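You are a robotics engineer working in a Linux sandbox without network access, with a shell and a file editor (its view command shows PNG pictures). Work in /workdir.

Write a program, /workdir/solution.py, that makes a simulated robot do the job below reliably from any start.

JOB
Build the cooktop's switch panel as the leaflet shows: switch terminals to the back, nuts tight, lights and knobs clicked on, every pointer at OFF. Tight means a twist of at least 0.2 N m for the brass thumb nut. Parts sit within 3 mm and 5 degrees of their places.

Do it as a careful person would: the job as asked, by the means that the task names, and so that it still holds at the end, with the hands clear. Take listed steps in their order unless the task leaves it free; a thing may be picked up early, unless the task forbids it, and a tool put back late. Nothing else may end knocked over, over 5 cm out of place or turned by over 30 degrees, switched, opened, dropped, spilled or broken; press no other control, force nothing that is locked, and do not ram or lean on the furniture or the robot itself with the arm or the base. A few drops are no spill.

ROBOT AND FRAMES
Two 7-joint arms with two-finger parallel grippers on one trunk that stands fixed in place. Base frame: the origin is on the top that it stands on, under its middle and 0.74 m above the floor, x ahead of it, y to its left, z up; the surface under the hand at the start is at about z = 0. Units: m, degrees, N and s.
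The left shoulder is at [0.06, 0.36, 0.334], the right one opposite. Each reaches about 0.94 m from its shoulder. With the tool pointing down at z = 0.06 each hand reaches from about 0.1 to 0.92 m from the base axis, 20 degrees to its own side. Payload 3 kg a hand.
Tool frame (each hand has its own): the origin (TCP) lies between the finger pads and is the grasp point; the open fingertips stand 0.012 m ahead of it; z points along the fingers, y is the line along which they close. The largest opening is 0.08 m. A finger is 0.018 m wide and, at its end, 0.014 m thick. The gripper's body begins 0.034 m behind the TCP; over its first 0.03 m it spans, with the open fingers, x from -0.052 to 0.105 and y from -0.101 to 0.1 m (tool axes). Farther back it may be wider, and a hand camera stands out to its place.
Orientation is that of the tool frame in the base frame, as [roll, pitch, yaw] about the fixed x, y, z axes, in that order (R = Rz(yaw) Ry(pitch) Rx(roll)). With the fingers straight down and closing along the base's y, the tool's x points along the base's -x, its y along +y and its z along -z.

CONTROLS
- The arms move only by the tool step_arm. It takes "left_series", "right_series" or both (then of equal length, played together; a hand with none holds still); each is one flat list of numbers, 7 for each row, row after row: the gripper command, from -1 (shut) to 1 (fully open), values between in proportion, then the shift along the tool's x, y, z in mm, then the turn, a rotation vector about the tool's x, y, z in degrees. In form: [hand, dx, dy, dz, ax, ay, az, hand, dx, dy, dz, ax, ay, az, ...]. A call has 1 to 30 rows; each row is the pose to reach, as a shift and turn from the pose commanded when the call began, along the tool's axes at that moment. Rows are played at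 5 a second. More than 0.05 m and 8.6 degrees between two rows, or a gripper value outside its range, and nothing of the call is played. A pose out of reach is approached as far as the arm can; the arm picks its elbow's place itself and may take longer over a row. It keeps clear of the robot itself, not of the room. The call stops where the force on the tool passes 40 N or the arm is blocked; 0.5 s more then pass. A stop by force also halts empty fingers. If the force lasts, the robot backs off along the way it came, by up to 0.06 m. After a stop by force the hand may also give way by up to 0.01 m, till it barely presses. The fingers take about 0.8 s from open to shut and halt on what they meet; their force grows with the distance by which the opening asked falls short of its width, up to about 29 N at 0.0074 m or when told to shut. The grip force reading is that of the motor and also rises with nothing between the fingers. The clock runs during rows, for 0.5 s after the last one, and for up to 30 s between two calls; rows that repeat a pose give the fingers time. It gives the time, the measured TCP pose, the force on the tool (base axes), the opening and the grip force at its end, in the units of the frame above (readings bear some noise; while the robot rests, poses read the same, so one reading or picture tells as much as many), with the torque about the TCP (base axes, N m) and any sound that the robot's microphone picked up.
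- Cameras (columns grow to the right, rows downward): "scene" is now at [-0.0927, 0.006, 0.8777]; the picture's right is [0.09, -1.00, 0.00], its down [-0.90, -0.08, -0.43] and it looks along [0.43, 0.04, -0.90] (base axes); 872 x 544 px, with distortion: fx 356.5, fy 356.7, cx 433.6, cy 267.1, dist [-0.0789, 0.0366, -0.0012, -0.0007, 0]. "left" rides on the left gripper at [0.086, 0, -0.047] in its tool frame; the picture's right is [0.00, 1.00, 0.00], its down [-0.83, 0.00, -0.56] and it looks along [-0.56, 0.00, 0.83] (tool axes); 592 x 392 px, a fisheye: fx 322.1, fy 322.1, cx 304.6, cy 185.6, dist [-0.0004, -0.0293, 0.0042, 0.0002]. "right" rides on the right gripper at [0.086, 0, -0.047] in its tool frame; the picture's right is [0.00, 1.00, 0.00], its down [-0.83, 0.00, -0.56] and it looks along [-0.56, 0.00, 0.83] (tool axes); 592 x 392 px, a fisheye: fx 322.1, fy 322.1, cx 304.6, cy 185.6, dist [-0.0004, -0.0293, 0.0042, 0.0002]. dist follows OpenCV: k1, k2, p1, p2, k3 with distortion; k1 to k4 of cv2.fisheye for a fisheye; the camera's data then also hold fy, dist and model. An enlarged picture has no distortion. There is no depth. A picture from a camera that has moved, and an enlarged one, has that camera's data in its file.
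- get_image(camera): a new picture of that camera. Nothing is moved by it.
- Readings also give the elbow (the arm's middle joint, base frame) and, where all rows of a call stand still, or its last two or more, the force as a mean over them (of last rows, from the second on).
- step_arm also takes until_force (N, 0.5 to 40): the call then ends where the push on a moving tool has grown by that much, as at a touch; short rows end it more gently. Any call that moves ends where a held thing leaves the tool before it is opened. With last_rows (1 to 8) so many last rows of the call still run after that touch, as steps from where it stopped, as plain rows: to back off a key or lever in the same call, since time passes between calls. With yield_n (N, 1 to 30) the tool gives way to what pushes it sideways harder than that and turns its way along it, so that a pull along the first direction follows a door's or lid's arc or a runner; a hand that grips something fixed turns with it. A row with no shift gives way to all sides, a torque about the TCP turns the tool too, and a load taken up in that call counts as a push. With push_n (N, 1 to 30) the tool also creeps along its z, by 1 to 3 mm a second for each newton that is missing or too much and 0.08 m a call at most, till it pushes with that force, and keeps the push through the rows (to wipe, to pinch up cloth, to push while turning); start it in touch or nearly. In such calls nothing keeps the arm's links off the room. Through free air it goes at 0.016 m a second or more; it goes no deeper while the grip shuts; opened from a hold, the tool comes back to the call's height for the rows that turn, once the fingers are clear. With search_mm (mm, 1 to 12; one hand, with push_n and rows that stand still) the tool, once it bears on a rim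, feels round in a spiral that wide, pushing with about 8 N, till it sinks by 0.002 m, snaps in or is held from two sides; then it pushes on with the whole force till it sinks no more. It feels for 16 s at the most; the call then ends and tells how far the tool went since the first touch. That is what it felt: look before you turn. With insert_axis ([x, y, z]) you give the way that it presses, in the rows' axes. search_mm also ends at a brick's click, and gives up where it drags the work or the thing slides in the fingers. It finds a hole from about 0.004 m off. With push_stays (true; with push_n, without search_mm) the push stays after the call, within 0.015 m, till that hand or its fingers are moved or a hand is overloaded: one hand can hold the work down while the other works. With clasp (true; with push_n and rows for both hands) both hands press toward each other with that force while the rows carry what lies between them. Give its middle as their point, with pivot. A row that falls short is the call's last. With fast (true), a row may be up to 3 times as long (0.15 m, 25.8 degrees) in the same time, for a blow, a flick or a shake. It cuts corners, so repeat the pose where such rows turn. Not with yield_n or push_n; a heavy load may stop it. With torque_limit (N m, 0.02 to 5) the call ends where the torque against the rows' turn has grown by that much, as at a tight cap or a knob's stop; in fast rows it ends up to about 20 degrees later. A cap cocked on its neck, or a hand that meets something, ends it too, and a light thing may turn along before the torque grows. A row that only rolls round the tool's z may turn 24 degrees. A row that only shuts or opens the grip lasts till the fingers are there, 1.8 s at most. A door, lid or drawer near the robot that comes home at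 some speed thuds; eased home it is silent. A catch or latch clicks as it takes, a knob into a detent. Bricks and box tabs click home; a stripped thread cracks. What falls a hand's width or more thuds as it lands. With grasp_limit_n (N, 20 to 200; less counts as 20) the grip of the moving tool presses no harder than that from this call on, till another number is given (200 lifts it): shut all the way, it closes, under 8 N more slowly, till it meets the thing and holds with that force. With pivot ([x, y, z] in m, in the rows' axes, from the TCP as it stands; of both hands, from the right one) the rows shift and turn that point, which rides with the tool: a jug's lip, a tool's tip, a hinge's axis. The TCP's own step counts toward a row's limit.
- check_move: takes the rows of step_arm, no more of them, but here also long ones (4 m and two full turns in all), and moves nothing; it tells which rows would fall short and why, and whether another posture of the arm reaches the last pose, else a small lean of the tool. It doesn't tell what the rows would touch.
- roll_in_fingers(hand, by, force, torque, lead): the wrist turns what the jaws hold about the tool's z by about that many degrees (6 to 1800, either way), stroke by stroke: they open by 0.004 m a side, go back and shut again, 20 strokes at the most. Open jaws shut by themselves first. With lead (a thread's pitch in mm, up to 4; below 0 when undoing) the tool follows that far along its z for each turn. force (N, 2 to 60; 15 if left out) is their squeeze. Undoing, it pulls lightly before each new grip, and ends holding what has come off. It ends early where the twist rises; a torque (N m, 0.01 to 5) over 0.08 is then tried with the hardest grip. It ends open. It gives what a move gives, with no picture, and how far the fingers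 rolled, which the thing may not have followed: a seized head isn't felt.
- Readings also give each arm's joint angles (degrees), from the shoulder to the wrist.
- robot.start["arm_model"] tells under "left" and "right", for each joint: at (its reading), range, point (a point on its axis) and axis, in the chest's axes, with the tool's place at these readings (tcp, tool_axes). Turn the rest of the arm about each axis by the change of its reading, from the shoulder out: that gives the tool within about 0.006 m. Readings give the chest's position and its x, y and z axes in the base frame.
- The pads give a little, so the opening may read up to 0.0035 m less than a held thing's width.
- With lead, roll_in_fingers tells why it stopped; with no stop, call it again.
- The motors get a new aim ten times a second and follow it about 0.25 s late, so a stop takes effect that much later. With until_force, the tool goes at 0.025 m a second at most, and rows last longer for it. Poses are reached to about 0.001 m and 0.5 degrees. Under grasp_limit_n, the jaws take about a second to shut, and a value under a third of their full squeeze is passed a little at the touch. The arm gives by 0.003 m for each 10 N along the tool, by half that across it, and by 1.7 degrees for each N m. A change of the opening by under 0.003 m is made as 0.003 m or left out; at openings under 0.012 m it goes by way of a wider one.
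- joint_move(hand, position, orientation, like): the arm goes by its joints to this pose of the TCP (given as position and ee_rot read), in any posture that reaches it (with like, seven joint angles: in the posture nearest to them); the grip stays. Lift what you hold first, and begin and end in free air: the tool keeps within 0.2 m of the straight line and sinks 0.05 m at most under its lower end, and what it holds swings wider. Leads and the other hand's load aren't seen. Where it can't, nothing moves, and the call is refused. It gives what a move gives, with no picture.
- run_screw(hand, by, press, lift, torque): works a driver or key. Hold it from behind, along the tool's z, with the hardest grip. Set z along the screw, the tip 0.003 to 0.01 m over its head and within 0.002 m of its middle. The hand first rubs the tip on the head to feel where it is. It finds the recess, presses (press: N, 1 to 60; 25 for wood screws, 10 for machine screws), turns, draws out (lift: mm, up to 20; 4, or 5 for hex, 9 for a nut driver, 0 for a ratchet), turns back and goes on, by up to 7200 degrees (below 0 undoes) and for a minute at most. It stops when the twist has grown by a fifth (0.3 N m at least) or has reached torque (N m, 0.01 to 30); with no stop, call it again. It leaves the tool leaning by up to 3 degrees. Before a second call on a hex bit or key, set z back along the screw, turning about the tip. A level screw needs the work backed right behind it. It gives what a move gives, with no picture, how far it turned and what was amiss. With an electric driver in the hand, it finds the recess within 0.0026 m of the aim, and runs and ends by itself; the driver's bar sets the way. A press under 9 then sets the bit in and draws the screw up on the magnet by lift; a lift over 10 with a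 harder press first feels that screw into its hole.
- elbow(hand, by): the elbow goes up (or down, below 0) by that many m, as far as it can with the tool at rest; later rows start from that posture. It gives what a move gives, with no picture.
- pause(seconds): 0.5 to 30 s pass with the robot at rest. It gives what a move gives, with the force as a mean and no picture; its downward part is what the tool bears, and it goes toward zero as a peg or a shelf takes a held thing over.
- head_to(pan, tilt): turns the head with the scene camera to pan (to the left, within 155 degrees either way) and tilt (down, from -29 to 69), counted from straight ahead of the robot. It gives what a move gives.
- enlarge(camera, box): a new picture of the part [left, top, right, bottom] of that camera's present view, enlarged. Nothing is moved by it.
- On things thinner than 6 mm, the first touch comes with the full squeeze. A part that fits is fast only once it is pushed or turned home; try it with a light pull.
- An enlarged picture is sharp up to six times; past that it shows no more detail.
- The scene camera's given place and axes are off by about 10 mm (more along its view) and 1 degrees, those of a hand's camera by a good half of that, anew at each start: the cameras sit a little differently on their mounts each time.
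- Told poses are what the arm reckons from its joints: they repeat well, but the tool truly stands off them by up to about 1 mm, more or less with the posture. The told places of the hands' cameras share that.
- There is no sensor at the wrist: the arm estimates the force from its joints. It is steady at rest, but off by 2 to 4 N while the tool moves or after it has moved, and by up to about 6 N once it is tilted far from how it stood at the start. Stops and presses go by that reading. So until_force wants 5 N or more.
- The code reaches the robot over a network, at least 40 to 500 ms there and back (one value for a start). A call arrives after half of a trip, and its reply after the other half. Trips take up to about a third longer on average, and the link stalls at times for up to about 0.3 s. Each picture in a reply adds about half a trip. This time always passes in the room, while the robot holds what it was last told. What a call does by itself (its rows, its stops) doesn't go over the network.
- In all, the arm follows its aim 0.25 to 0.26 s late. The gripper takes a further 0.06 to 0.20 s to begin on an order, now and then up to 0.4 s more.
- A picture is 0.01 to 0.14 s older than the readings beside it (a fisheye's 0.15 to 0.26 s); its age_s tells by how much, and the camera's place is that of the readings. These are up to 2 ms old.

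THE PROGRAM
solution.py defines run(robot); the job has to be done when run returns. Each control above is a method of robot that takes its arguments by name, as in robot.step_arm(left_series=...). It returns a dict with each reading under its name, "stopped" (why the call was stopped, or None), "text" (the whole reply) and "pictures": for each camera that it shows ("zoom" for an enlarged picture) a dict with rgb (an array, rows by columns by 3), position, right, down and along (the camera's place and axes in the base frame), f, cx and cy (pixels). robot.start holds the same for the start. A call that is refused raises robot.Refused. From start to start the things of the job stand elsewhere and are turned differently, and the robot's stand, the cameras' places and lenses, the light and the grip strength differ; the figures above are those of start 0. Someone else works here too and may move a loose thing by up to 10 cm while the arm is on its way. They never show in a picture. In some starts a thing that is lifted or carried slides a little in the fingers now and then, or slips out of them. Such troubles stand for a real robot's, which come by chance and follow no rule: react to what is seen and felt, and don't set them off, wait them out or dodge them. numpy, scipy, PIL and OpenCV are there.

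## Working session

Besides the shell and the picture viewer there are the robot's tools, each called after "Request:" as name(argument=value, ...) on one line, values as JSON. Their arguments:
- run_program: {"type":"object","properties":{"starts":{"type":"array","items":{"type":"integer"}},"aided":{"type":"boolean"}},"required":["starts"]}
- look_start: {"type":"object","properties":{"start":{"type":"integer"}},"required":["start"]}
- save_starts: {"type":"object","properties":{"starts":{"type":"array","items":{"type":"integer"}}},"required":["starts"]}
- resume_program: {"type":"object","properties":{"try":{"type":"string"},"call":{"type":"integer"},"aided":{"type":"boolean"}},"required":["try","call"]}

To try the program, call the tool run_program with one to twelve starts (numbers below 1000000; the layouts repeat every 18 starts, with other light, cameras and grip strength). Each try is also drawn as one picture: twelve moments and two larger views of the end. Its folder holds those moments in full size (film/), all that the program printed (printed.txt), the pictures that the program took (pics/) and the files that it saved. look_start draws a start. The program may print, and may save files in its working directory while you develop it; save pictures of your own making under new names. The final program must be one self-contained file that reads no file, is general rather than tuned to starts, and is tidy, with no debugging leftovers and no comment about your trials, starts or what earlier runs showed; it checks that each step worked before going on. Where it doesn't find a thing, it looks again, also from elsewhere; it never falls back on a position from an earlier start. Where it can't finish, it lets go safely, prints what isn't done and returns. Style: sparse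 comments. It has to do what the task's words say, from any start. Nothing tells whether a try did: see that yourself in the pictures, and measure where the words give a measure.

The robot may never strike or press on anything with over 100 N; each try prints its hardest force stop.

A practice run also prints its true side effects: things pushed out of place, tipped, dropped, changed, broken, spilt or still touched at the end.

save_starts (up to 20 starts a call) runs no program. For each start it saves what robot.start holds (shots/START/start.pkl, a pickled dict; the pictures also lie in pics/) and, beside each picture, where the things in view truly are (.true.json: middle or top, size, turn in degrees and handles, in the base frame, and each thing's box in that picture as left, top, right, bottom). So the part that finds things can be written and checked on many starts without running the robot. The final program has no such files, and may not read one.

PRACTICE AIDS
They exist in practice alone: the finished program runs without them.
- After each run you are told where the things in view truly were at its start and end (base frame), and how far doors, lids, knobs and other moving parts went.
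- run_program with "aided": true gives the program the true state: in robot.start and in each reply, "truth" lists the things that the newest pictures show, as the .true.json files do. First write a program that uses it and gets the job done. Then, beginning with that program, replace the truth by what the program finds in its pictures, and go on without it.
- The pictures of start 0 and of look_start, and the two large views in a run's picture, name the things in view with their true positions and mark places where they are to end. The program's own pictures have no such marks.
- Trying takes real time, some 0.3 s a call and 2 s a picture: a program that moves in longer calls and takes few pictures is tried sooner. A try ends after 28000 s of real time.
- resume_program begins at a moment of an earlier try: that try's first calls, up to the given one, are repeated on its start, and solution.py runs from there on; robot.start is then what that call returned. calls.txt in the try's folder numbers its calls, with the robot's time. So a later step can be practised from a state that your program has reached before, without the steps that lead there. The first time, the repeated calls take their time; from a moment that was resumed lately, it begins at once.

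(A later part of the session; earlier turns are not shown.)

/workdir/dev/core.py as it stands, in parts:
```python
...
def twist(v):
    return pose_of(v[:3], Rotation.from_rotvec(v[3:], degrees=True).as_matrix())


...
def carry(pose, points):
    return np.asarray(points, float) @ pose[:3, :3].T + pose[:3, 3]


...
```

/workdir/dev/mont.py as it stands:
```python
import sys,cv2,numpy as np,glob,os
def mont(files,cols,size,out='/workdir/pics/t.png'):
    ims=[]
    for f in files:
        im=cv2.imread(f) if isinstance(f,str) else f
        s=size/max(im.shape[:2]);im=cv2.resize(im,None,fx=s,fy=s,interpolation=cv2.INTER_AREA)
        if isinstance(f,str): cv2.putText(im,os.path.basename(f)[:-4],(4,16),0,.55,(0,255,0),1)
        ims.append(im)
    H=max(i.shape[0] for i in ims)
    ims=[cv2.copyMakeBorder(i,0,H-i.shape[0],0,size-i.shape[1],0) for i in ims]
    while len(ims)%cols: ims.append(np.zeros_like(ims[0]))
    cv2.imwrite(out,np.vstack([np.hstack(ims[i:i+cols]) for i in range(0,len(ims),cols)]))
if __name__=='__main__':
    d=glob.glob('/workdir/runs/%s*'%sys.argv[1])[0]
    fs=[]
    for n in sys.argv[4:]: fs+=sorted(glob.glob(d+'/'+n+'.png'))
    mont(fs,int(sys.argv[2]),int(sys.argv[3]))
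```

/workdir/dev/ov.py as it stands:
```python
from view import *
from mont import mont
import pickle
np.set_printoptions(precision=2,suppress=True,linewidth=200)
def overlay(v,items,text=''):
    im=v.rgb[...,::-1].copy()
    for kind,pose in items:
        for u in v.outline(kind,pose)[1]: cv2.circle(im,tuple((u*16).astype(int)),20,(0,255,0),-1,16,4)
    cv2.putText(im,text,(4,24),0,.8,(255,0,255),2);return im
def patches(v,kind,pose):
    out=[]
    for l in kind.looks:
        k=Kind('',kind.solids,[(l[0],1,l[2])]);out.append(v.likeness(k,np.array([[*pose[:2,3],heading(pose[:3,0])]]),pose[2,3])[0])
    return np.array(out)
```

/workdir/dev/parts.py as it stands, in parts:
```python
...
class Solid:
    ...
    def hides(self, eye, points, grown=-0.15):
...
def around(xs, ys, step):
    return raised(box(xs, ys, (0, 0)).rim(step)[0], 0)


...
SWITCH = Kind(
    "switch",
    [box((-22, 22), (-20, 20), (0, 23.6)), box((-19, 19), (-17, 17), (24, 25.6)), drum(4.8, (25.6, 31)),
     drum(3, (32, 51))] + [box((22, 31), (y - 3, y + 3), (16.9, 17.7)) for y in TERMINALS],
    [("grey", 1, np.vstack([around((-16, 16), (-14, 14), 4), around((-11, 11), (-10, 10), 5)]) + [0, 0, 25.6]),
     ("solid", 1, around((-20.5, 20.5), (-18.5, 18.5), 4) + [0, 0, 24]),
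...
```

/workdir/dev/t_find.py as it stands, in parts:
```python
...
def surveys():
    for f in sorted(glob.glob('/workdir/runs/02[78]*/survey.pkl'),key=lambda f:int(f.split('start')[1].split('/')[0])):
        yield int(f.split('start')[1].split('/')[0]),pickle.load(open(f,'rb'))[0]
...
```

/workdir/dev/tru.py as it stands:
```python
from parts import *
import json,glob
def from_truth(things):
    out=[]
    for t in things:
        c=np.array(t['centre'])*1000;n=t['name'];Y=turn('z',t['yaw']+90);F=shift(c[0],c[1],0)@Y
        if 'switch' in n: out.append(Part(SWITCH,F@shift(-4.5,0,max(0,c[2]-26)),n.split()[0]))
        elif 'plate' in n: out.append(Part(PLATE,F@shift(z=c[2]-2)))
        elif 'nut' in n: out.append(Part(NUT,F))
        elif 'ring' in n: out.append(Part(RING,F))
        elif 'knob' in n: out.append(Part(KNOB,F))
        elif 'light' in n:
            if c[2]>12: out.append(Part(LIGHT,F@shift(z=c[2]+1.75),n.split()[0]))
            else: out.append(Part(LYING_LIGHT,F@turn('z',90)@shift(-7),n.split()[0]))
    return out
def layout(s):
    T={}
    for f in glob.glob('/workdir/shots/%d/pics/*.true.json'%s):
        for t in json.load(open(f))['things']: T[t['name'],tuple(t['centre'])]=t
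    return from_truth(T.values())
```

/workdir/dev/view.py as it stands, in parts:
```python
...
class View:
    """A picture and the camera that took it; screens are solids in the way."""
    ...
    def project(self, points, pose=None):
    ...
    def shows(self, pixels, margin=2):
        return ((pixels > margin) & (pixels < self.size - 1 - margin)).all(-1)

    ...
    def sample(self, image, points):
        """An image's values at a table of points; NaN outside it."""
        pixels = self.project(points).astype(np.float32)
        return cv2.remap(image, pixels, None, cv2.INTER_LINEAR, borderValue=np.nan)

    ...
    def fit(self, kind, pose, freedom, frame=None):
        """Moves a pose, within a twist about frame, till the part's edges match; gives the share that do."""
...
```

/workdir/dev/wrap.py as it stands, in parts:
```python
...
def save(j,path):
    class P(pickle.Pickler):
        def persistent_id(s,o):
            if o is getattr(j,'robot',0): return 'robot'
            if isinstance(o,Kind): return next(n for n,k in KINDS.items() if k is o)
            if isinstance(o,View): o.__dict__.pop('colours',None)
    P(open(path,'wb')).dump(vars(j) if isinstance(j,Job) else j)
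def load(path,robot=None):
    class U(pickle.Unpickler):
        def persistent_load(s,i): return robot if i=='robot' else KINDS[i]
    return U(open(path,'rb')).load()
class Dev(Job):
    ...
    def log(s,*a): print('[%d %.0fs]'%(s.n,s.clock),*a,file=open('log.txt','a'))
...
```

```bash
cd /workdir; cut -c1-260 runs/029_start0/log.txt
```

```text
[1 2s] joint_move l  [200.4 384.8 545.9] gap 80.1 F [ 1.7 -0.4 -0.3]  J[-10. -62.  -0. 132.  -0. 120.   0.]
[2 5s] joint_move r  [ 200.5 -384.6  545.3] gap 80.1 F [-1.7 -0.7  0.3]  J[-10. -62.  -0. 132.   0. 120.   0.]
[3 6s] head_to {'pan': -10, 'tilt': 62}
[4 6s] get_image {'camera': 'scene'}
[5 6s] enlarge {'camera': 'scene', 'box': [305, 236, 489, 356]}
[6 6s] enlarge {'camera': 'scene', 'box': [306, 166, 480, 320]}
[7 6s] enlarge {'camera': 'scene', 'box': [307, 249, 513, 452]}
[8 6s] enlarge {'camera': 'scene', 'box': [180, 180, 358, 341]}
[9 6s] enlarge {'camera': 'scene', 'box': [159, 267, 371, 481]}
[10 6s] enlarge {'camera': 'scene', 'box': [429, 151, 617, 295]}
[11 6s] enlarge {'camera': 'scene', 'box': [449, 228, 670, 419]}
[12 13s] joint_move l  [198.7 876.4 518.1] gap 80.1 F [ 0.9 -0.7 -0.7]  J[-74. -12.  -0. 108.  -0.  72.   0.]
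[13 16s] joint_move r  [340.2  -6.8 280.3] gap 80.1 F [-1.3 -1.   0.2]  J[ 51. -13.  -2. 142.  12.  51.  86.]
[14 16s] get_image {'camera': 'right'}
[15 16s] enlarge {'camera': 'right', 'box': [72, 0, 559, 313]}
[16 19s] joint_move r  [337.1  95.2 202.2] gap 80.1 F [-1.1 -0.4 -0.3]  J[ 55.  10.   2. 125.  10.  51.  50.]
[17 19s] enlarge {'camera': 'right', 'box': [104, 11, 376, 196]}
[18 22s] joint_move r  [316.1  -9.3 123.2] gap 80.1 F [-1.   0.5  0.2]  J[ 50.   8.   3. 143.   2.  39.   7.]
[19 22s] enlarge {'camera': 'right', 'box': [158, 0, 532, 353]}
[20 24s] joint_move r  [301.9  68.6 202.5] gap 80.1 F [-0.9 -0.9  0.2]  J[ 52.   6.  10. 131.  -7.  53. -24.]
[21 24s] enlarge {'camera': 'right', 'box': [207, 0, 408, 231]}
[22 26s] joint_move r  [289.5 108.  122.8] gap 80.1 F [ 1.1 -0.7  1.6]  J[ 61.  17.   4. 130. -17.  38. -55.]
[23 26s] enlarge {'camera': 'right', 'box': [148, 0, 570, 285]}
[24 29s] joint_move r  [269.6 -22.7 202.6] gap 80.1 F [ 0.4 -0.1  1.7]  J[  56.  -15.    4.  158.  -14.   32. -108.]
[25 29s] enlarge {'camera': 'right', 'box': [105, 10, 378, 195]}
[26 31s] joint_move r  [288.9  22.1 122.7] gap 80.1 F [ 0.5 -0.9  0.5]  J[  58.    5.   -0.  154.  -11.   12. -156.]
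[27 31s] enlarge {'camera': 'right', 'box': [91, 0, 506, 325]}
[28 35s] joint_move r  [302.7  61.2 202.1] gap 80.1 F [-0.5 -0.3  0.2]  J[ -36.   22.   92.  143.  -32.   33. -189.]
[29 35s] enlarge {'camera': 'right', 'box': [208, 38, 408, 280]}
[29 35s] ## CAL right [-2.33 -0.56  1.67  0.04  0.14 -0.13] [302.73  35.6    0.     0.     0.    -0.14]
[29 35s] ## NOTE 
      nut [ 335.1 -218.2    0. ] 0 sc 0.99  
      plate [415.8  60.    0. ] -2 sc 0.79  
      knob [483.4 -83.2   0. ] 165 sc 0.73  
      ring [ 226.7 -214.1    0. ] 0 sc 0.68  
      knob [ 445.4 -200.9    0. ] -8 sc 0.67  
      orange light [505.1 234.6   0. ] 116 sc 0.63  
      knob [ 541.4 -218.7    0. ] 6 sc 0.59  
      brown switch [377.2 297.2   0. ] 18 sc 0.59 
[29 35s] ## NOTE 
      nut [ 335.1 -218.2    0. ] 0 sc 0.99  
      plate [406.5  58.6  16. ] -2 sc 0.81  
      ring [ 226.6 -213.6    0. ] 0 sc 0.77  
      ring [152.1 -49.9   0. ] 0 sc 0.67  
      brown switch [203.7 242.8   0. ] -27 sc 0.55  
      brown switch [377.2 297.2   0. ] 18 sc 0.59 
[29 35s] ## NOTE 
      plate [415.9  61.    0. ] -2 sc 0.88  
      red light [508.5 346.8   0. ] 90 sc 0.85  
      white switch [394.4 396.4   0. ] -46 sc 0.66  
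      white switch [250.9 352.4   0. ] -157 sc 0.66  
      brown switch [377.1 297.2   0. ] 18 sc 0.59  
      orange light [505.1 234.6   0. ] 116 sc 0.63 
[29 35s] ## NOTE 
      white switch [250.9 352.4   0. ] -157 sc 0.66  
      white switch [394.4 396.4   0. ] -46 sc 0.66  
      brown switch [203.7 242.8   0. ] -27 sc 0.55  
      brown switch [377.1 297.2   0. ] 18 sc 0.59 
[29 35s] ## NOTE 
      nut [ 335.1 -218.2    0. ] 0 sc 0.99  
      nut [ 240.1 -287.7    0. ] 0 sc 0.92  
      ring [ 382.4 -427.4    0. ] 0 sc 0.71  
      knob [ 445.4 -200.9    0. ] -8 sc 0.67  
      knob [ 389.2 -315.3    0. ] -12 sc 0.65  
      knob [ 541.6 -218.6    0. ] 7 sc 0.60  
      ring [ 262.4 -404.2    0. ] 0 sc 0.38 
[29 35s] ## NOTE 
      nut [ 335.1 -218.2    0. ] 0 sc 0.99  
      nut [ 240.5 -287.7    0. ] 0 sc 0.95  
      ring [ 226.6 -213.6    0. ] 0 sc 0.77  
      ring [ 382.4 -427.4    0. ] 0 sc 0.71  
      knob [ 445.4 -200.9    0. ] -8 sc 0.67  
      knob [ 389.2 -315.3    0. ] -12 sc 0.65  
      ring [ 262.5 -404.1    0. ] 0 sc 0.39 
[30 61s] joint_move r  [ 406.4 -310.3  128.2] gap 80.1 F [-2.7  1.  -1.3]  J[-38.   2.  51. 150. -20.  52. -98.]
[31 64s] joint_move r  [ 286.9 -508.   207.6] gap 80.1 F [-3.3 -1.7 -0.6]  J[-28. -19.  -1. 157.  -7.  72.  -9.]
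[32 64s] enlarge {'camera': 'right', 'box': [130, 0, 492, 286]}
[32 64s] ## NOTE 
      nut [ 241.1 -294.2    0. ] 0 sc 0.95 true-est [-1.1 -0.8  0.5] yaw 110.0 
      ring [ 385.6 -439.3    0. ] 0 sc 0.75 true-est [-0.6  0.3  0.8] yaw 31.0 
      ring [ 263.7 -413.6    0. ] 0 sc 0.72 true-est [-0.7 -0.4  0.8] yaw -112.0 
      knob [ 392.5 -323.5    0. ] -18 sc 0.47 true-est [-1.5 -0.5  0.2] yaw 6.7
[33 68s] joint_move l  [187.1 898.9 447.4] gap 80.1 F [ 0.7 -0.3  1.4]  J[-10. -12. -65. 108.   0.  72.  -0.]
[34 71s] joint_move r  [ 558.4 -119.   211. ] gap 80.1 F [-0.3 -1.  -0.2]  J[  9.  17.  17. 113.  -2.  65.  45.]
[35 73s] joint_move r  [274.1 390.9 208. ] gap 80.1 F [-2.2 -1.3 -0.1]  J[46. 53. 35. 69.  3. 57. 99.]
[36 73s] enlarge {'camera': 'right', 'box': [107, 0, 509, 310]}
[36 73s] ## NOTE 
      white switch [250.4 353.1   0. ] -158 sc 0.72 true-est [-0.2 -0.4  0.5] yaw -0.2 
      white switch [394.1 395.4   0. ] -46 sc 0.66 true-est [-0.3 -0.1  0.5] yaw 0.9 
      white switch [202.5 243.3   0. ] -25 sc 0.51 true-est [ 0.5 -0.4  0.5] yaw -1.1 
      brown switch [377.5 297.    0. ] 18 sc 0.50 true-est [ 0.2 -0.4  0.5] yaw -0.7
[37 81s] joint_move r  [203.3 111.7 428.4] gap 80.1 F [ 0.2  0.1 -0.5]  J[ 72. -20.  -3. 130.  15.  58.  88.]
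[38 83s] joint_move r  [ 79.7 -79.5 342. ] gap 80.1 F [0.3 0.6 0.7]  J[ 87. -59.   0. 166.  -3.  65.  84.]
[39 85s] joint_move r  [ 33.8 -52.3 235.7] gap 80.1 F [-0.6 -0.8 -0.3]  J[ 93. -36.  -3. 168.  11.  49.  82.]
[40 85s] enlarge {'camera': 'right', 'box': [149, 0, 470, 235]}
[40 85s] ## NOTE 
      ring [150.3 -51.4   0. ] 0 sc 0.81 true-est [-0.3 -1.6  0.8] yaw -68.0 
      ring [ 226.4 -218.3    0. ] 0 sc 0.80 true-est [-0.4 -1.7  0.8] yaw 14.0
[41 89s] joint_move r  [ 68.4 -73.2 282.4] gap 80.1 F [-3.6  0.  -1.5]  J[ 68. -36.   3. 161.  31.  75.  35.]
[42 92s] joint_move r  [ 306.3 -429.8  254.7] gap 80.1 F [-0.3 -0.8  0.5]  J[-26. -41.   0. 166.  15.  69.  20.]
[43 96s] joint_move r  [ -62.6 -567.9  236.4] gap 80.1 F [0.2 0.1 0.8]  J[-118.  -46.   -4.  172.   -2.   64.    5.]
[44 96s] enlarge {'camera': 'right', 'box': [97, 0, 501, 276]}
[44 96s] ## NOTE
[45 101s] joint_move r  [ 346.8 -777.2  501.5] gap 80.1 F [1.5 1.  2.2]  J[-80. -24.  18. 124.  21.  58.  -9.]
[46 104s] joint_move r  [ 689.7 -296.8  811.3] gap 80.1 F [ 3.5 -0.3  4.3]  J[-44.  -3.  41.  77.  48.  54. -26.]
[47 106s] joint_move r  [356.9  78.8 990.2] gap 80.1 F [ 0.2 -1.7  1.9]  J[-29. -12.  62.  54.  41.  60. -40.]
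[48 106s] REFUSED joint_move was refused: it found no way there; nothing moved
[49 108s] joint_move r  [ 108.2  150.5 1022.2] gap 80.1 F [-1.9 -3.   0.4]  J[-23. -16.  75.  42.  37.  63. -47.]
[50 108s] REFUSED joint_move was refused: it found no way there; nothing moved
[51 108s] REFUSED joint_move was refused: it found no way there; nothing moved
[52 110s] pause {'seconds': 0.5}
[52 110s] ## CHECKPOINT 0 call 52 00:50:06
[52 110s] ## PICK brown switch False right [377.5  297.01] cost 10 staging None
[53 113s] joint_move r  [471.6 220.1 740.4] gap 80.1 F [-0.4 -1.9  0.7]  J[ 20.  16.  38.  62.  19.  57. -91.]
[54 116s] joint_move r  [377.8 297.2 103.1] gap 80.1 F [ 0.5 -1.   0.6]  J[  62.   48.    2.   80.   -2.   52. -132.]
[56 116s] enlarge {'camera': 'right', 'box': [151, 0, 512, 297]}
[56 116s] ## NOTE 
      holder [462.8 315.4   0. ] -0 sc 0.85  
      white switch [376.8 296.9   0. ] 17 sc 0.60 true-est [ 0.9 -0.2  0.5] yaw 0.1
[56 116s] ## RECOVER the brown switch lies otherwise than thought
[57 121s] joint_move r  [ 510.3 -131.5  464.2] gap 80.1 F [-0.9  0.1  0. ]  J[ 30.  -7.  -2. 106.  -1.  86. -66.]
[58 123s] joint_move r  [ 200.6 -384.5  545.4] gap 80.1 F [-0.8 -0.7  0.1]  J[-10. -62.   0. 132.   0. 120.   0.]
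[59 127s] joint_move l  [200.9 385.1 545.3] gap 80.1 F [ 0.4 -0.5 -0.2]  J[-10. -62.  -0. 132.  -0. 120.   0.]
[60 127s] enlarge {'camera': 'scene', 'box': [306, 165, 480, 321]}
[61 127s] enlarge {'camera': 'scene', 'box': [307, 248, 513, 453]}
[62 127s] enlarge {'camera': 'scene', 'box': [182, 180, 359, 341]}
[63 127s] enlarge {'camera': 'scene', 'box': [160, 267, 371, 480]}
[64 127s] enlarge {'camera': 'scene', 'box': [429, 150, 618, 296]}
[65 127s] enlarge {'camera': 'scene', 'box': [448, 227, 671, 421]}
[65 127s] ## NOTE 
      nut [ 335.1 -218.2    0. ] 0 sc 0.99  
      plate [415.9  61.    0. ] -2 sc 0.88  
      knob [483.4 -83.2   0. ] 165 sc 0.73  
      ring [ 226.4 -218.3    0. ] 0 sc 0.80  
      knob [ 445.4 -200.9    0. ] -8 sc 0.67  
      orange light [505.1 234.6   0. ] 115 sc 0.64  
      white switch [376.8 296.9   0. ] 17 sc 0.60  
      knob [ 541.6 -218.6    0. ] 7 sc 0.60  
      holder [462.8 315.4   0. ] -0 sc 0.85 
[65 127s] ## NOTE 
      nut [ 335.1 -218.2    0. ] 0 sc 0.99  
      ring [ 226.4 -218.3    0. ] 0 sc 0.80  
      plate [415.9  61.    0. ] -2 sc 0.88  
      ring [150.3 -51.4   0. ] 0 sc 0.81  
      brown switch [203.7 242.7   0. ] -27 sc 0.57  
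      white switch [376.8 296.9   0. ] 17 sc 0.60 
[65 127s] ## NOTE 
      plate [406.3  58.3  16. ] -2 sc 0.89  
      red light [508.5 346.8   0. ] 90 sc 0.85  
      white switch [394.1 395.4   0. ] -46 sc 0.66  
      white switch [376.8 296.9   0. ] 17 sc 0.60  
      orange light [505.1 234.6   0. ] 115 sc 0.64  
      holder [462.8 315.4   0. ] -0 sc 0.85 
[65 127s] ## NOTE 
      white switch [250.4 353.1   0. ] -158 sc 0.72  
      white switch [394.1 395.4   0. ] -46 sc 0.66  
      brown switch [203.7 242.7   0. ] -27 sc 0.57  
      white switch [376.8 296.9   0. ] 17 sc 0.60 
[65 127s] ## NOTE 
      nut [ 335.1 -218.2    0. ] 0 sc 0.99  
      nut [ 241.1 -294.2    0. ] 0 sc 0.95  
      ring [ 382.4 -427.6    0. ] 0 sc 0.75  
      knob [ 445.4 -200.9    0. ] -8 sc 0.67  
      knob [ 389.2 -315.3    0. ] -12 sc 0.64  
      knob [ 541.5 -218.7    0. ] 7 sc 0.61  
      ring [ 263.7 -413.6    0. ] 0 sc 0.72 
[65 127s] ## NOTE 
      nut [ 335.1 -218.2    0. ] 0 sc 0.99  
      nut [ 241.1 -294.2    0. ] 0 sc 0.95  
      ring [ 226.4 -218.3    0. ] 0 sc 0.80  
      ring [ 382.4 -427.6    0. ] 0 sc 0.75  
      knob [ 445.4 -200.9    0. ] -8 sc 0.67  
      knob [ 389.2 -315.3    0. ] -12 sc 0.64  
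      ring [ 263.7 -413.6    0. ] 0 sc 0.72 
[65 127s] ## PICK brown switch False right [203.7 242.7] cost 11 staging None
[66 154s] joint_move l  [330.4 641.7 447.5] gap 80.1 F [ 0.5 -2.4  1.9]  J[ 13. -36. -56. 120.   1.  96.  -1.]
[67 156s] joint_move l  [198.  908.6 353.6] gap 80.1 F [ 0.7 -0.7  0.3]  J[  38.  -13. -113.  108.   -1.   72.    1.]
[68 159s] joint_move r  [ 440.8 -111.7  418.3] gap 80.1 F [-0.1  0.1 -0.1]  J[ 32. -16.   2. 122.  -1.  79. -38.]
[69 162s] joint_move r  [203.4 242.1 102.8] gap 80.1 F [0.9 0.6 1.3]  J[ 73.  31.   4. 112.  -3.  37. -75.]
[71 162s] enlarge {'camera': 'right', 'box': [98, 0, 479, 304]}
[71 162s] ## NOTE 
      brown switch [202.3 243.    0. ] -26 sc 0.63 true-est [ 0.7 -0.1  0.5] yaw -0.0
[73 166s] step_arm r  [204.3 241.9 103.3] gap 55.9 F [-0.2  0.4  0.7]  
[74 167s] step_arm r  [202.3 243.   53.6] gap 55.9 F [0.4 0.5 0.4]  
[75 169s] step_arm r {'until_force': 10} [202.5 242.5  24.1] gap 55.9 F [0.2 0.7 1.7]  
[76 171s] step_arm r  [202.4 242.5  24.1] gap 39.5 F [0.2 0.9 1.7]  
[77 173s] step_arm r  [202.6 242.4 102.9] gap 39.5 F [-0.4 -0.2 -0.2]  
[78 176s] joint_move r  [303.6 135.  118.2] gap 39.5 F [-0.2 -0.5  0.1]  J[  61.   20.    3.  127.   -2.   33. -114.]
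[80 176s] enlarge {'camera': 'right', 'box': [43, 147, 582, 392]}
[80 176s] ## LOAD brown switch still 0.67 [-0.89  0.28 -0.54 -0.09  0.38  0.4 ] slid 0.68 [-0.89  0.26 -0.5  -0.17  0.68  0.35] true-est [0.3 0.  0.4] yaw 0.2
[81 178s] step_arm r  [302.8 135.1  52.5] gap 39.5 F [-0.2  0.9 -0.9]  
[82 181s] step_arm r {'until_force': 6} [303.1 135.   39.2] gap 39.5 F [-0.6  0.6  2.1] stopped in row 7 (right hand): the force on the tool changed by as much as was asked; the commanded pose now lies on the row's line, as far along as the tool got 
[83 182s] step_arm r  [303.1 134.9  39.1] gap 48.6 F [-0.3  1.3  0.6]  
[84 183s] step_arm r  [303.2 134.  117.9] gap 48.6 F [ 0.4 -0.3  1. ]  
[85 185s] step_arm r  [303.2 134.3 117.7] gap 80.1 F [ 0.1 -0.6  1.1]  
[86 185s] enlarge {'camera': 'right', 'box': [184, 82, 435, 284]}
[86 185s] ## SEATED brown switch 0.67 [-1.15  0.41  0.    0.    0.    0.05] true-est [-0.5  0.4  1. ] yaw 0.1
[87 186s] pause {'seconds': 0.5}
[87 186s] ## CHECKPOINT 1 call 87 00:51:38
[87 186s] ## PICK white switch False right [376.84 296.93] cost 15 staging None
[88 192s] joint_move r  [376.4 297.5 102.7] gap 80.1 F [ 0.  -0.5  0.5]  J[65. 48. -1. 80.  1. 52. 47.]
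[90 192s] enlarge {'camera': 'right', 'box': [150, 0, 510, 297]}
[90 192s] ## NOTE 
      brown switch [376.8 297.2   0. ] 17 sc 0.72 true-est [ 0.9 -0.5  0.5] yaw 0.0 
      holder [462.2 315.6   0. ] -0 sc 0.45 
[90 192s] ## RECOVER the white switch lies otherwise than thought
[90 192s] ## PICK white switch False right [250.35 353.09] cost 50 staging None
[91 198s] joint_move l  [188.2 902.8 428.3] gap 80.1 F [ 0.4 -0.6 -0.3]  J[  1. -11. -77. 108.   2.  72.  -1.]
[92 200s] joint_move r  [442.4 313.3 353.8] gap 80.1 F [ 1.7 -0.2  0.9]  J[59. 32.  0. 75.  5. 55. 45.]
[93 205s] joint_move r  [250.4 353.1 103.3] gap 80.1 F [0.  0.2 0.7]  J[  41.   64.   52.   74.  -52.   65. -104.]
[95 205s] enlarge {'camera': 'right', 'box': [141, 0, 513, 299]}
[95 205s] ## NOTE 
      white switch [299.8 421.6   0. ] -157 sc 0.61 true-est [ 0.4 -0.8  0.5] yaw -0.3
[95 205s] ## RECOVER the white switch is not where it was
[95 205s] ## PICK white switch False left [394.13 395.37] cost 30 staging None
[96 211s] joint_move r  [611.8 -66.4 640.1] gap 80.1 F [1.6 0.7 3.3]  J[ 11.   4.  26.  77. -28.  80. -62.]
[97 213s] joint_move r  [ 597.6 -588.3  576.4] gap 80.1 F [0.8 1.3 2.4]  J[-32.  -4.  13.  93. -14.  76. -31.]
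[98 216s] joint_move r  [ 200.1 -875.6  518.6] gap 80.1 F [ 0.  -0.1  1.4]  J[-74. -12.  -0. 108.  -0.  72.   0.]
[99 218s] joint_move l  [559.6 462.9 370.9] gap 80.1 F [-0.2 -0.1  0.2]  J[ 26.  -9. -38. 120.   2.  68.   2.]
[100 220s] joint_move l  [334.1   2.9 280.8] gap 80.1 F [-0.9  0.4 -1. ]  J[ 53.  -8.  -1. 134.   1.  64.   6.]
[101 220s] get_image {'camera': 'left'}
[102 220s] enlarge {'camera': 'left', 'box': [72, 0, 558, 313]}
[103 224s] joint_move l  [333.   99.1 202.2] gap 80.1 F [ 0.2  0.4 -0.4]  J[ 36. -13.   5. 153.  11.  48.  34.]
[104 224s] enlarge {'camera': 'left', 'box': [101, 10, 371, 195]}
[105 226s] joint_move l  [316.4 -10.7 122.9] gap 80.1 F [-0.9  0.1  0.3]  J[ 53.   7.   1. 147.  22.  26.  80.]
[106 226s] enlarge {'camera': 'left', 'box': [153, 0, 531, 347]}
[107 230s] joint_move l  [303.   67.8 201.5] gap 80.1 F [-0.6 -1.7  1.6]  J[ -6. -33.  60. 159.  54.  44. 100.]
[108 230s] enlarge {'camera': 'left', 'box': [204, 0, 404, 225]}
[109 237s] joint_move l  [290.2 106.5 123.7] gap 80.1 F [ 0.4  0.2 -0.4]  J[  51.   -8.   -5.  172.   -7.    6. -172.]
[110 237s] enlarge {'camera': 'left', 'box': [144, 0, 567, 276]}
[111 240s] joint_move l  [270.3 -23.6 202.3] gap 80.1 F [ 0.5  0.3 -0.4]  J[  62.   -8.    0.  151.  -16.   34. -104.]
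[112 240s] enlarge {'camera': 'left', 'box': [103, 0, 374, 188]}
[113 243s] joint_move l  [290.   21.3 123.3] gap 80.1 F [ 0.6 -1.   0.1]  J[ 38.   2.  19. 152. -22.  29. -59.]
[114 243s] enlarge {'camera': 'left', 'box': [88, 0, 506, 317]}
[115 245s] joint_move l  [303.4  59.5 202.6] gap 80.1 F [ 1.3  0.5 -1.9]  J[ 52. -12.   1. 152.  -8.  48. -32.]
[116 245s] enlarge {'camera': 'left', 'box': [204, 27, 404, 273]}
[116 245s] ## CAL left [-1.64  6.43  4.07  0.26 -0.04  0.3 ] [303.38  34.9    0.     0.     0.    -0.08]
[117 248s] joint_move l  [393.8 395.5 103.2] gap 80.1 F [-0.5 -0.5 -0.3]  J[  2.  -4.  -8. 168.  -2.  16. -51.]
[119 248s] enlarge {'camera': 'left', 'box': [105, 0, 507, 300]}
[119 248s] ## NOTE 
      white switch [300.5 421.4   0. ] -157 sc 0.74 true-est [-0.3 -0.7  0.5] yaw 0.3 
      white switch [394.5 394.8   0. ] -45 sc 0.72 true-est [-0.6  0.4  0.5] yaw 0.3 
      brown switch [377.9 296.5   0. ] 17 sc 0.71 true-est [-0.3  0.3  0.5] yaw 0.4 
      holder [463.3 315.1   0. ] 180 sc 0.64  
      red light [509.6 345.4   0. ] 84 sc 0.61 true-est [-1.3 -0.4  0.5] yaw -83.3
[121 252s] step_arm l  [394.  395.1 103.2] gap 55.9 F [-0.6 -0.3 -0.6]  
[122 254s] step_arm l  [394.4 394.1  53.3] gap 55.9 F [-0.2 -0.5 -0.5]  
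[123 255s] step_arm l {'until_force': 10} [394.5 394.5  23.4] gap 55.9 F [ 0.9 -0.8  0.3]  
[124 257s] step_arm l  [394.4 394.7  23.1] gap 39.5 F [ 0.5 -0.6  0.7]  
[125 259s] step_arm l  [394.1 394.3 103.6] gap 39.5 F [-0.3 -1.2 -1.6]  
[126 262s] joint_move l  [309.1  27.4 199.8] gap 39.5 F [-0.2  0.3 -1.2]  J[ 25. -11.  30. 151.   4.  40.  47.]
[127 263s] joint_move l  [303.3  67.4 116.6] gap 39.5 F [ 0.5 -1.   0.6]  J[ 22.  -1.  28. 160.   2.  21.  49.]
[129 263s] enlarge {'camera': 'left', 'box': [41, 147, 571, 392]}
[129 263s] ## LOAD white switch still 0.65 [ 0.75  0.02  0.11 -0.15  0.59  0.08] slid 0.67 [ 0.74  0.04  0.11 -0.12  0.62  0.14] true-est [-0.7 -0.4  1. ] yaw 0.0
[130 266s] step_arm l  [303.8  67.3  52.1] gap 39.5 F [ 0.5 -0.6 -0.6]  
[131 268s] step_arm l {'until_force': 6} [303.5  67.4  38.1] gap 39.5 F [ 0.  -0.6  1.2] stopped in row 7 (left hand): the force on the tool changed by as much as was asked; the commanded pose now lies on the row's line, as far along as the tool got 
[132 269s] step_arm l  [303.6  67.4  38.1] gap 48.6 F [ 0.6 -0.9  0.3]  
[133 271s] step_arm l  [303.1  68.  117.3] gap 48.6 F [ 0.4 -0.2 -0.7]  
[134 272s] step_arm l  [303.2  67.9 117.2] gap 80.1 F [ 0.4 -0.2 -0.5]  
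[135 272s] enlarge {'camera': 'left', 'box': [177, 66, 431, 272]}
[135 272s] ## SEATED white switch 0.65 [ 1.7  -0.11  0.    0.    0.    0.18] true-est [-0.9  0.1  1. ] yaw 0.1
[136 274s] pause {'seconds': 0.5}
[136 274s] ## CHECKPOINT 2 call 136 00:53:14
```

```bash
cd /workdir; cat > dev/show.py <<'E'
import sys;sys.path.insert(0,'/workdir/dev')
from wrap import *
from ov import *
def get(f):
    d=load(f);v=d['view'];v.smooth=cv2.GaussianBlur(v.rgb.astype(np.float32),(0,0),0.9);return d,v
if __name__=='__main__':
    ims=[]
    for f in sorted(sum([glob.glob('/workdir/runs/%s*/%s.pkl'%(sys.argv[1],p)) for p in sys.argv[4:]],[])):
        d,v=get(f)
        if 'load' in f: ims.append(overlay(v,[(d['load'].part.kind,d.get('slid',d['pose']))],f[-13:-4]))
        else: ims.append(overlay(v,[(d['part'].kind,d['pose'])],f[-13:-4]))
    mont(ims,int(sys.argv[2]),int(sys.argv[3]))
E
ls runs/029_start0/pics | head -50 | tr '\n' ' '; python dev/show.py 029 2 600 'load*' 'seat*'
```

```text
000_left.json 000_left.png 000_right.json 000_right.png 000_scene.json 000_scene.png 005_scene.json 005_scene.png 006_zoom.json 006_zoom.png 007_zoom.json 007_zoom.png 008_zoom.json 008_zoom.png 009_zoom.json 009_zoom.png 010_zoom.json 010_zoom.png 011_zoom.json 011_zoom.png 012_zoom.json 012_zoom.png 016_right.json 016_right.png 017_zoom.json 017_zoom.png 020_zoom.json 020_zoom.png 022_zoom.json 022_zoom.png 024_zoom.json 024_zoom.png 027_zoom.json 027_zoom.png 029_zoom.json 029_zoom.png 032_zoom.json 032_zoom.png 034_zoom.json 034_zoom.png 038_zoom.json 038_zoom.png 043_zoom.json 043_zoom.png 048_zoom.json 048_zoom.png 054_zoom.json 054_zoom.png 069_zoom.json 069_zoom.png Traceback (most recent call last):
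  File "/workdir/dev/show.py", line 9, in <module>
    d,v=get(f)
        ~~~^^^
  File "/workdir/dev/show.py", line 5, in get
    d=load(f);v=d['view'];v.smooth=cv2.GaussianBlur(v.rgb.astype(np.float32),(0,0),0.9);return d,v
  File "/workdir/dev/wrap.py", line 17, in load
    return U(open(path,'rb')).load()
           ~~~~~~~~~~~~~~~~~~~~~~~^^
TypeError: 'NoneType' object cannot be interpreted as an integer
```

View /workdir/pics/t.png

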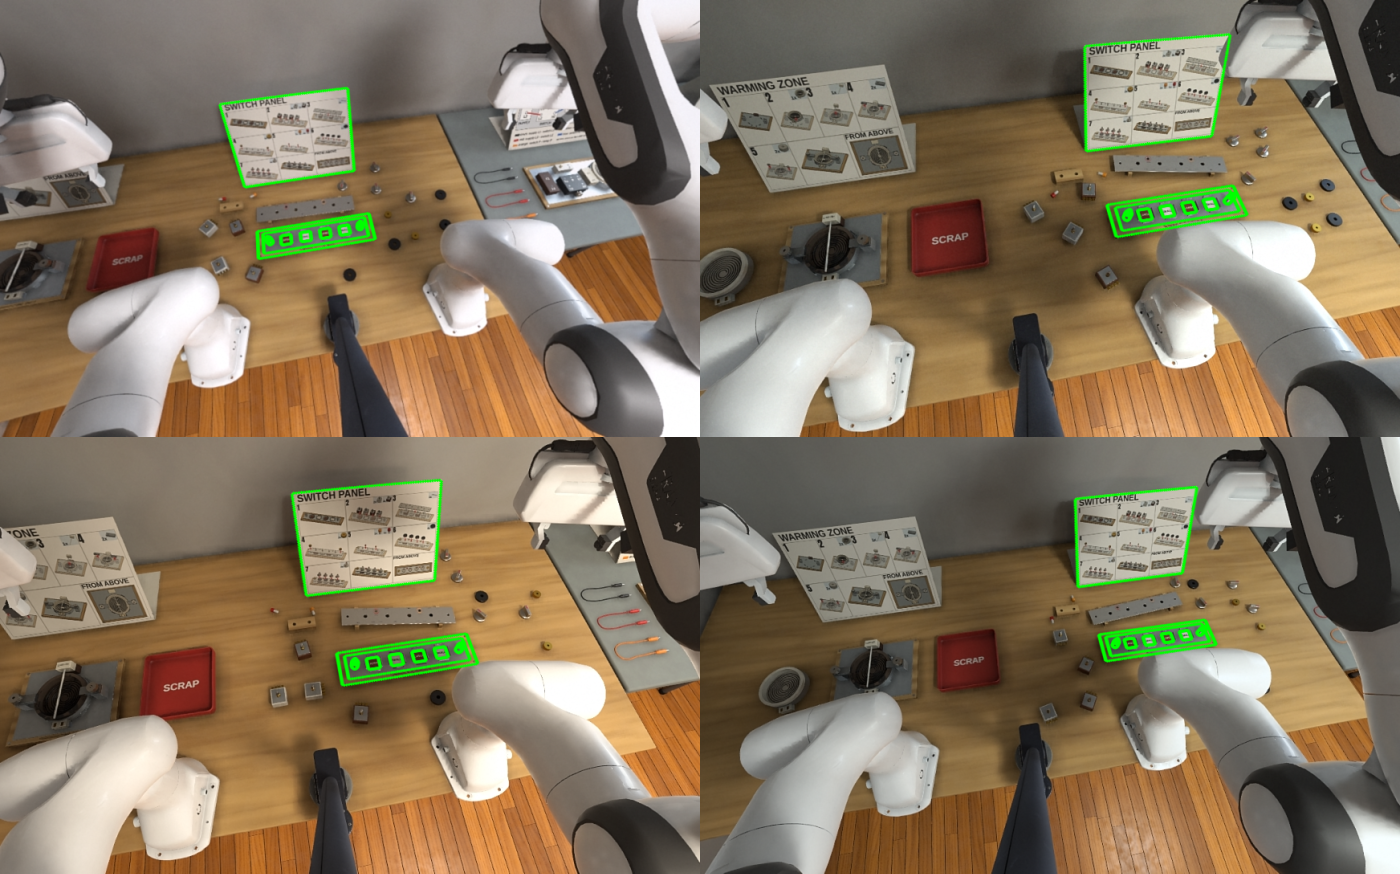

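```bash
cd /workdir; sed -i "s/if o is getattr(j,'robot',0): return 'robot'/if o is getattr(j,'robot',P): return 'robot'/; s/def load(path,robot=None)/def load(path,robot=0)/" dev/wrap.py; python dev/show.py 029 2 600 'load*' 'seat*' && cp pics/t.png pics/t2.png && python dev/mont.py 029 3 500 'pics/043*' 'pics/069*' 'pics/08[0-9]_zoom' 'pics/10[0-9]_zoom' 'pics/11[0-9]_zoom'
```

```text
(no output)
```

View /workdir/pics/t2.png

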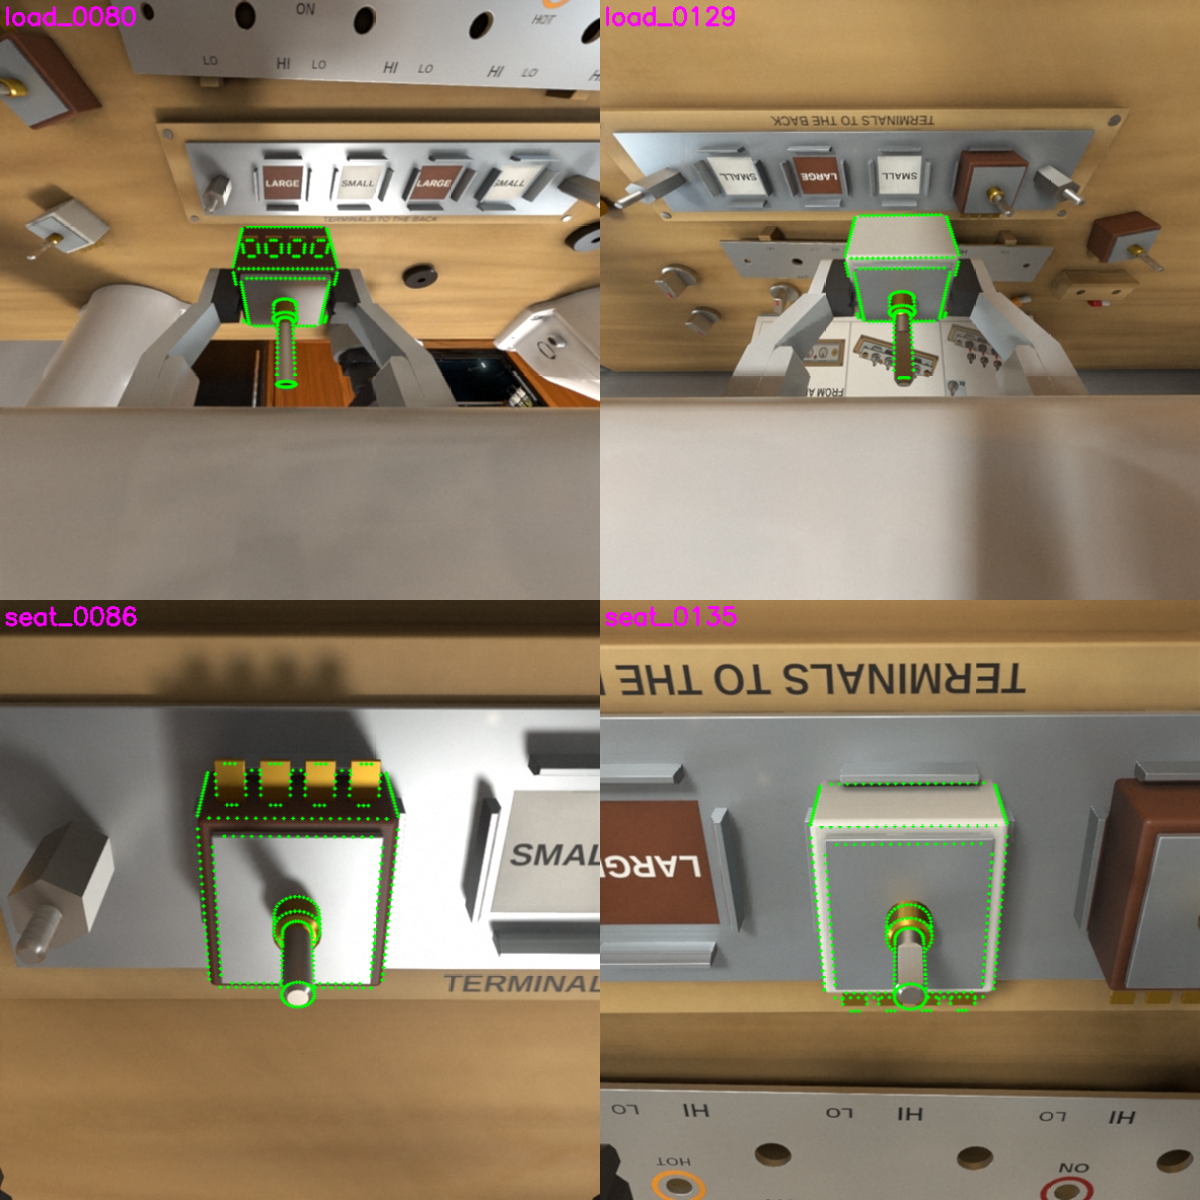

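View /workdir/pics/t.png

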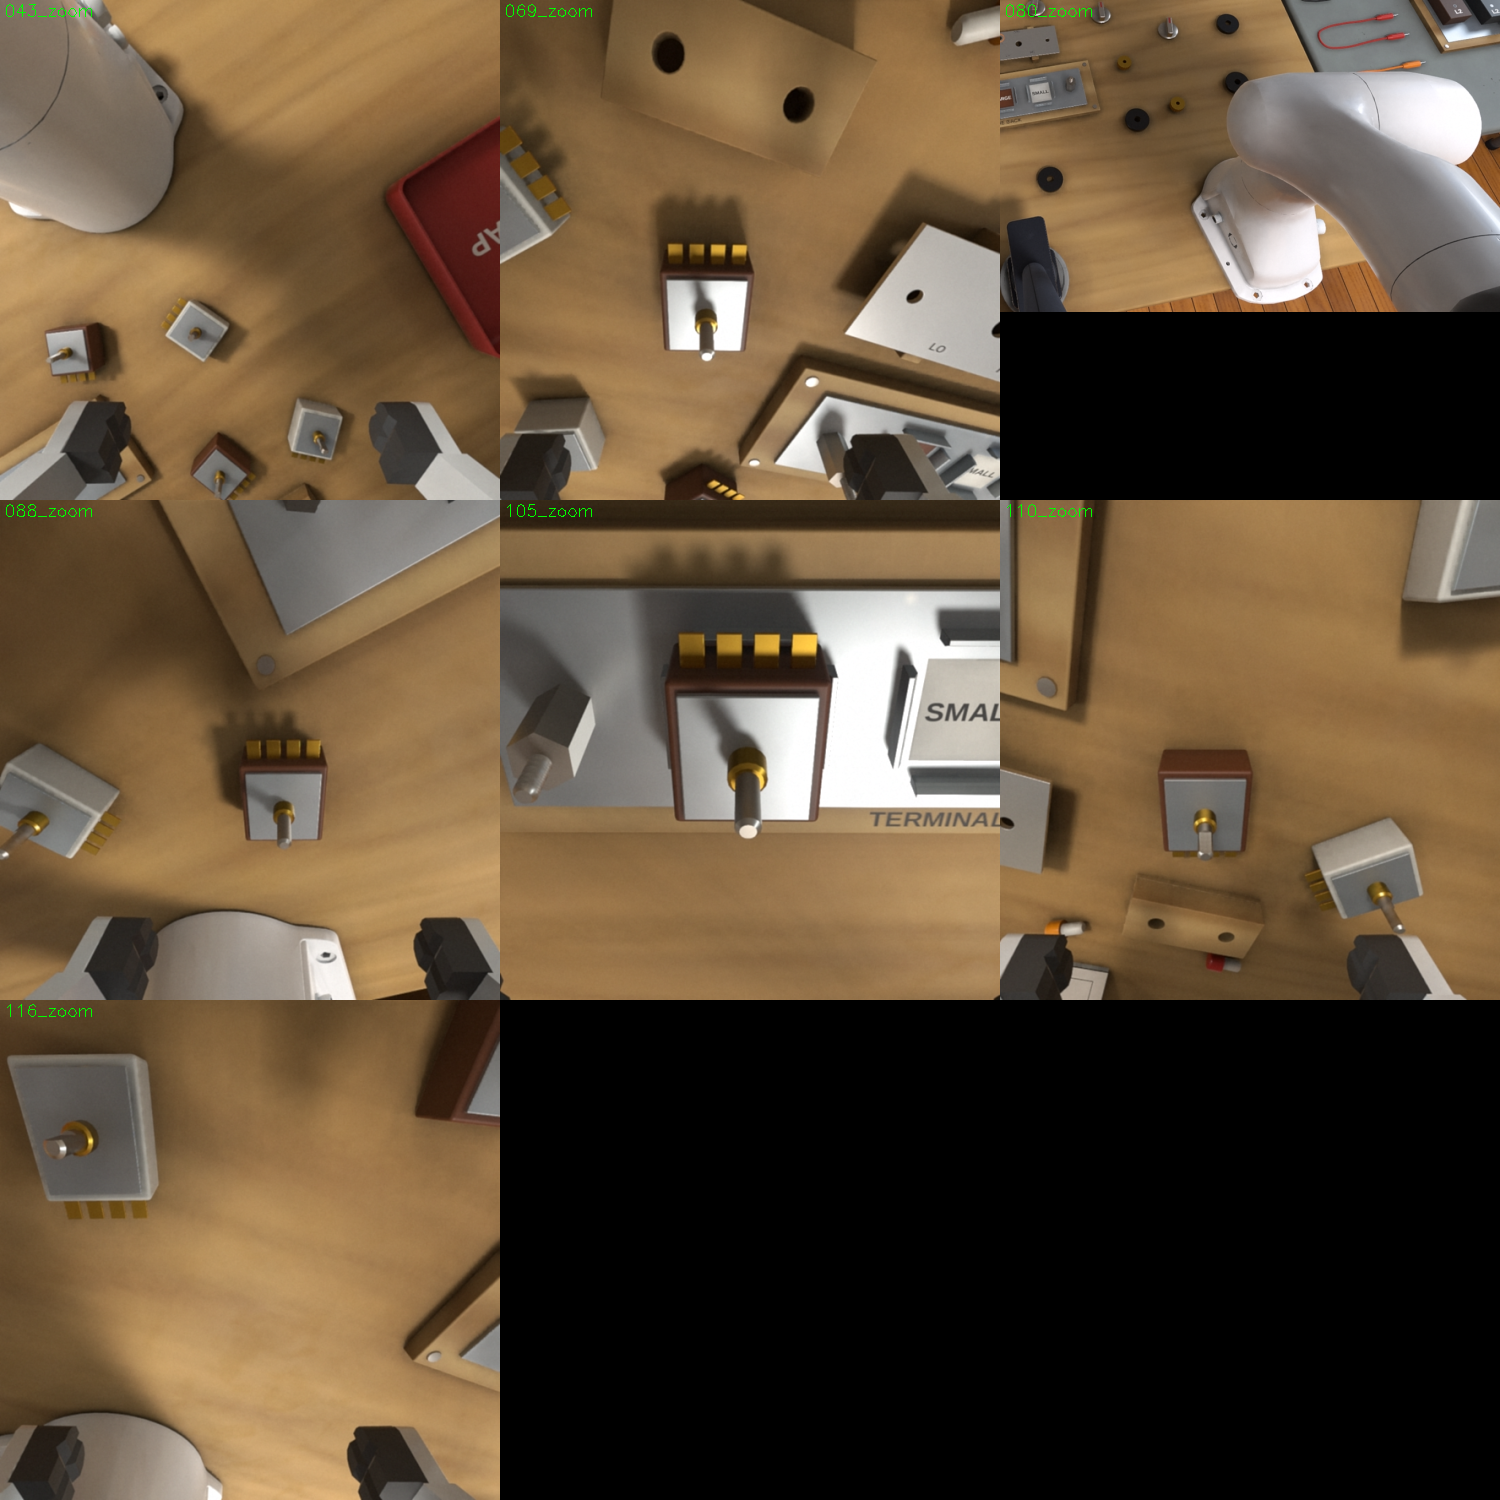

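```bash
cd /workdir; cat > /tmp/col.py <<'E'
import sys,json;sys.path.insert(0,'/workdir/dev')
from wrap import *
from t_find import surveys
cal=pickle.load(open('/workdir/dev/scenecal.pkl','rb'))
def feat(v,pose):
    eye=carry(inv(pose),v.pose[:3,3])
    pts=np.vstack([around((-20.5,20.5),(-18.5,18.5),4)+[0,0,24]]+[around((-22,22),(-20,20),4)+[0,0,z] for z in (8,14,20)])
    ok=~np.any([s.hides(eye,pts) for s in SWITCH.solids],0);pts=pts[ok]
    c=v.sample(v.smooth,carry(pose,pts)[None])[0];c=c[np.isfinite(c).all(1)&(c>0).all(1)];L=np.log(c+6)
    w=v.sample(v.smooth,carry(pose,around((-40,40),(-40,40),4))[None])[0];w=np.log(np.median(w[np.isfinite(w).all(1)&(w>0).all(1)],0)+6)
    d=L-w
    return np.median(d[:,0]-d[:,1]),np.median(d[:,1]-d[:,2]),np.median(d[:,1]),np.median(d[:,2])
F={'brown':[],'white':[]}
for s,out in surveys():
    for p,T in out[1:]:
        v=View(p);v.pose=v.told@twist(cal[s])
        for part in from_truth([t for t in T if 'switch' in t['name']]):
            if not v.shows(v.project(part.pose[:3,3]),40): continue
            pose,su=v.fit(SWITCH,part.pose,(3,3,0,0,0,5))
            if su>.4: F[part.colour].append(feat(v,pose))
for k,f in F.items(): print(k,len(f));print(np.percentile(f,[0,5,50,95,100],axis=0))
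st=load('/workdir/runs/029_start0/state_02.pkl');print(st['errors'],pickle.load(open('/workdir/dev/cal0.pkl','rb')))
from tru import layout
for n,cam in(('043','right'),('069','right'),('088','right'),('110','right')):
    j=json.load(open('/workdir/runs/029_start0/pics/%s_zoom.json'%n));j['rgb']=cv2.imread('/workdir/runs/029_start0/pics/%s_zoom.png'%n)[...,::-1].copy()
    v=View(j);v.pose=v.told@twist(st['errors'][cam])
    for part in layout(0):
        if part.kind is SWITCH and v.shows(v.project(part.pose[:3,3]),40):
            pose,su=v.fit(SWITCH,part.pose,(3,3,0,0,0,5));print(n,part.colour,round(su,2),np.array(feat(v,pose)))
E
python /tmp/col.py
```

```text
brown 47
[[ 0.06 -0.19 -0.84 -0.82]
 [ 0.08 -0.17 -0.79 -0.73]
 [ 0.13 -0.08 -0.64 -0.55]
 [ 0.2  -0.03 -0.54 -0.37]
 [ 0.21 -0.03 -0.45 -0.31]]
white 41
[[-0.23 -0.41  0.02  0.36]
 [-0.22 -0.39  0.19  0.55]
 [-0.21 -0.37  0.31  0.68]
 [-0.17 -0.34  0.36  0.74]
 [-0.14 -0.33  0.37  0.75]]
{'scene': array([-4.71,  5.83, -3.66, -0.06, -0.16,  0.55]), 'left': array([-1.64,  6.43,  4.07,  0.26, -0.04,  0.3 ]), 'right': array([-2.33, -0.56,  1.67,  0.04,  0.14, -0.13])} {'L': array([-0.  ,  0.01,  0.  ,  0.01,  0.  ,  0.01,  0.3 ,  0.07,  0.02, -0.04,  0.  , -0.  ]), 'R': array([-0.  , -0.  ,  0.  ,  0.  ,  0.  , -0.  ,  0.3 ,  0.07,  0.01,  0.01,  0.  , -0.  ])}
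043 brown 0.63 [ 0.08 -0.08 -0.51 -0.41]
043 white 0.72 [-0.2  -0.38 -0.03  0.36]
043 brown 0.65 [ 0.17 -0.01 -0.67 -0.66]
043 white 0.69 [-0.2  -0.37  0.39  0.76]
069 white 0.42 [-0.1  -0.28 -0.03  0.27]
069 brown 0.66 [ 0.03 -0.24 -0.49 -0.24]
088 brown 0.69 [ 0.14 -0.16 -0.72 -0.58]
088 white 0.57 [-0.14 -0.37  0.11  0.43]
110 brown 0.81 [ 0.21 -0.08 -0.74 -0.7 ]
110 white 0.82 [-0.19 -0.35  0.36  0.74]
```

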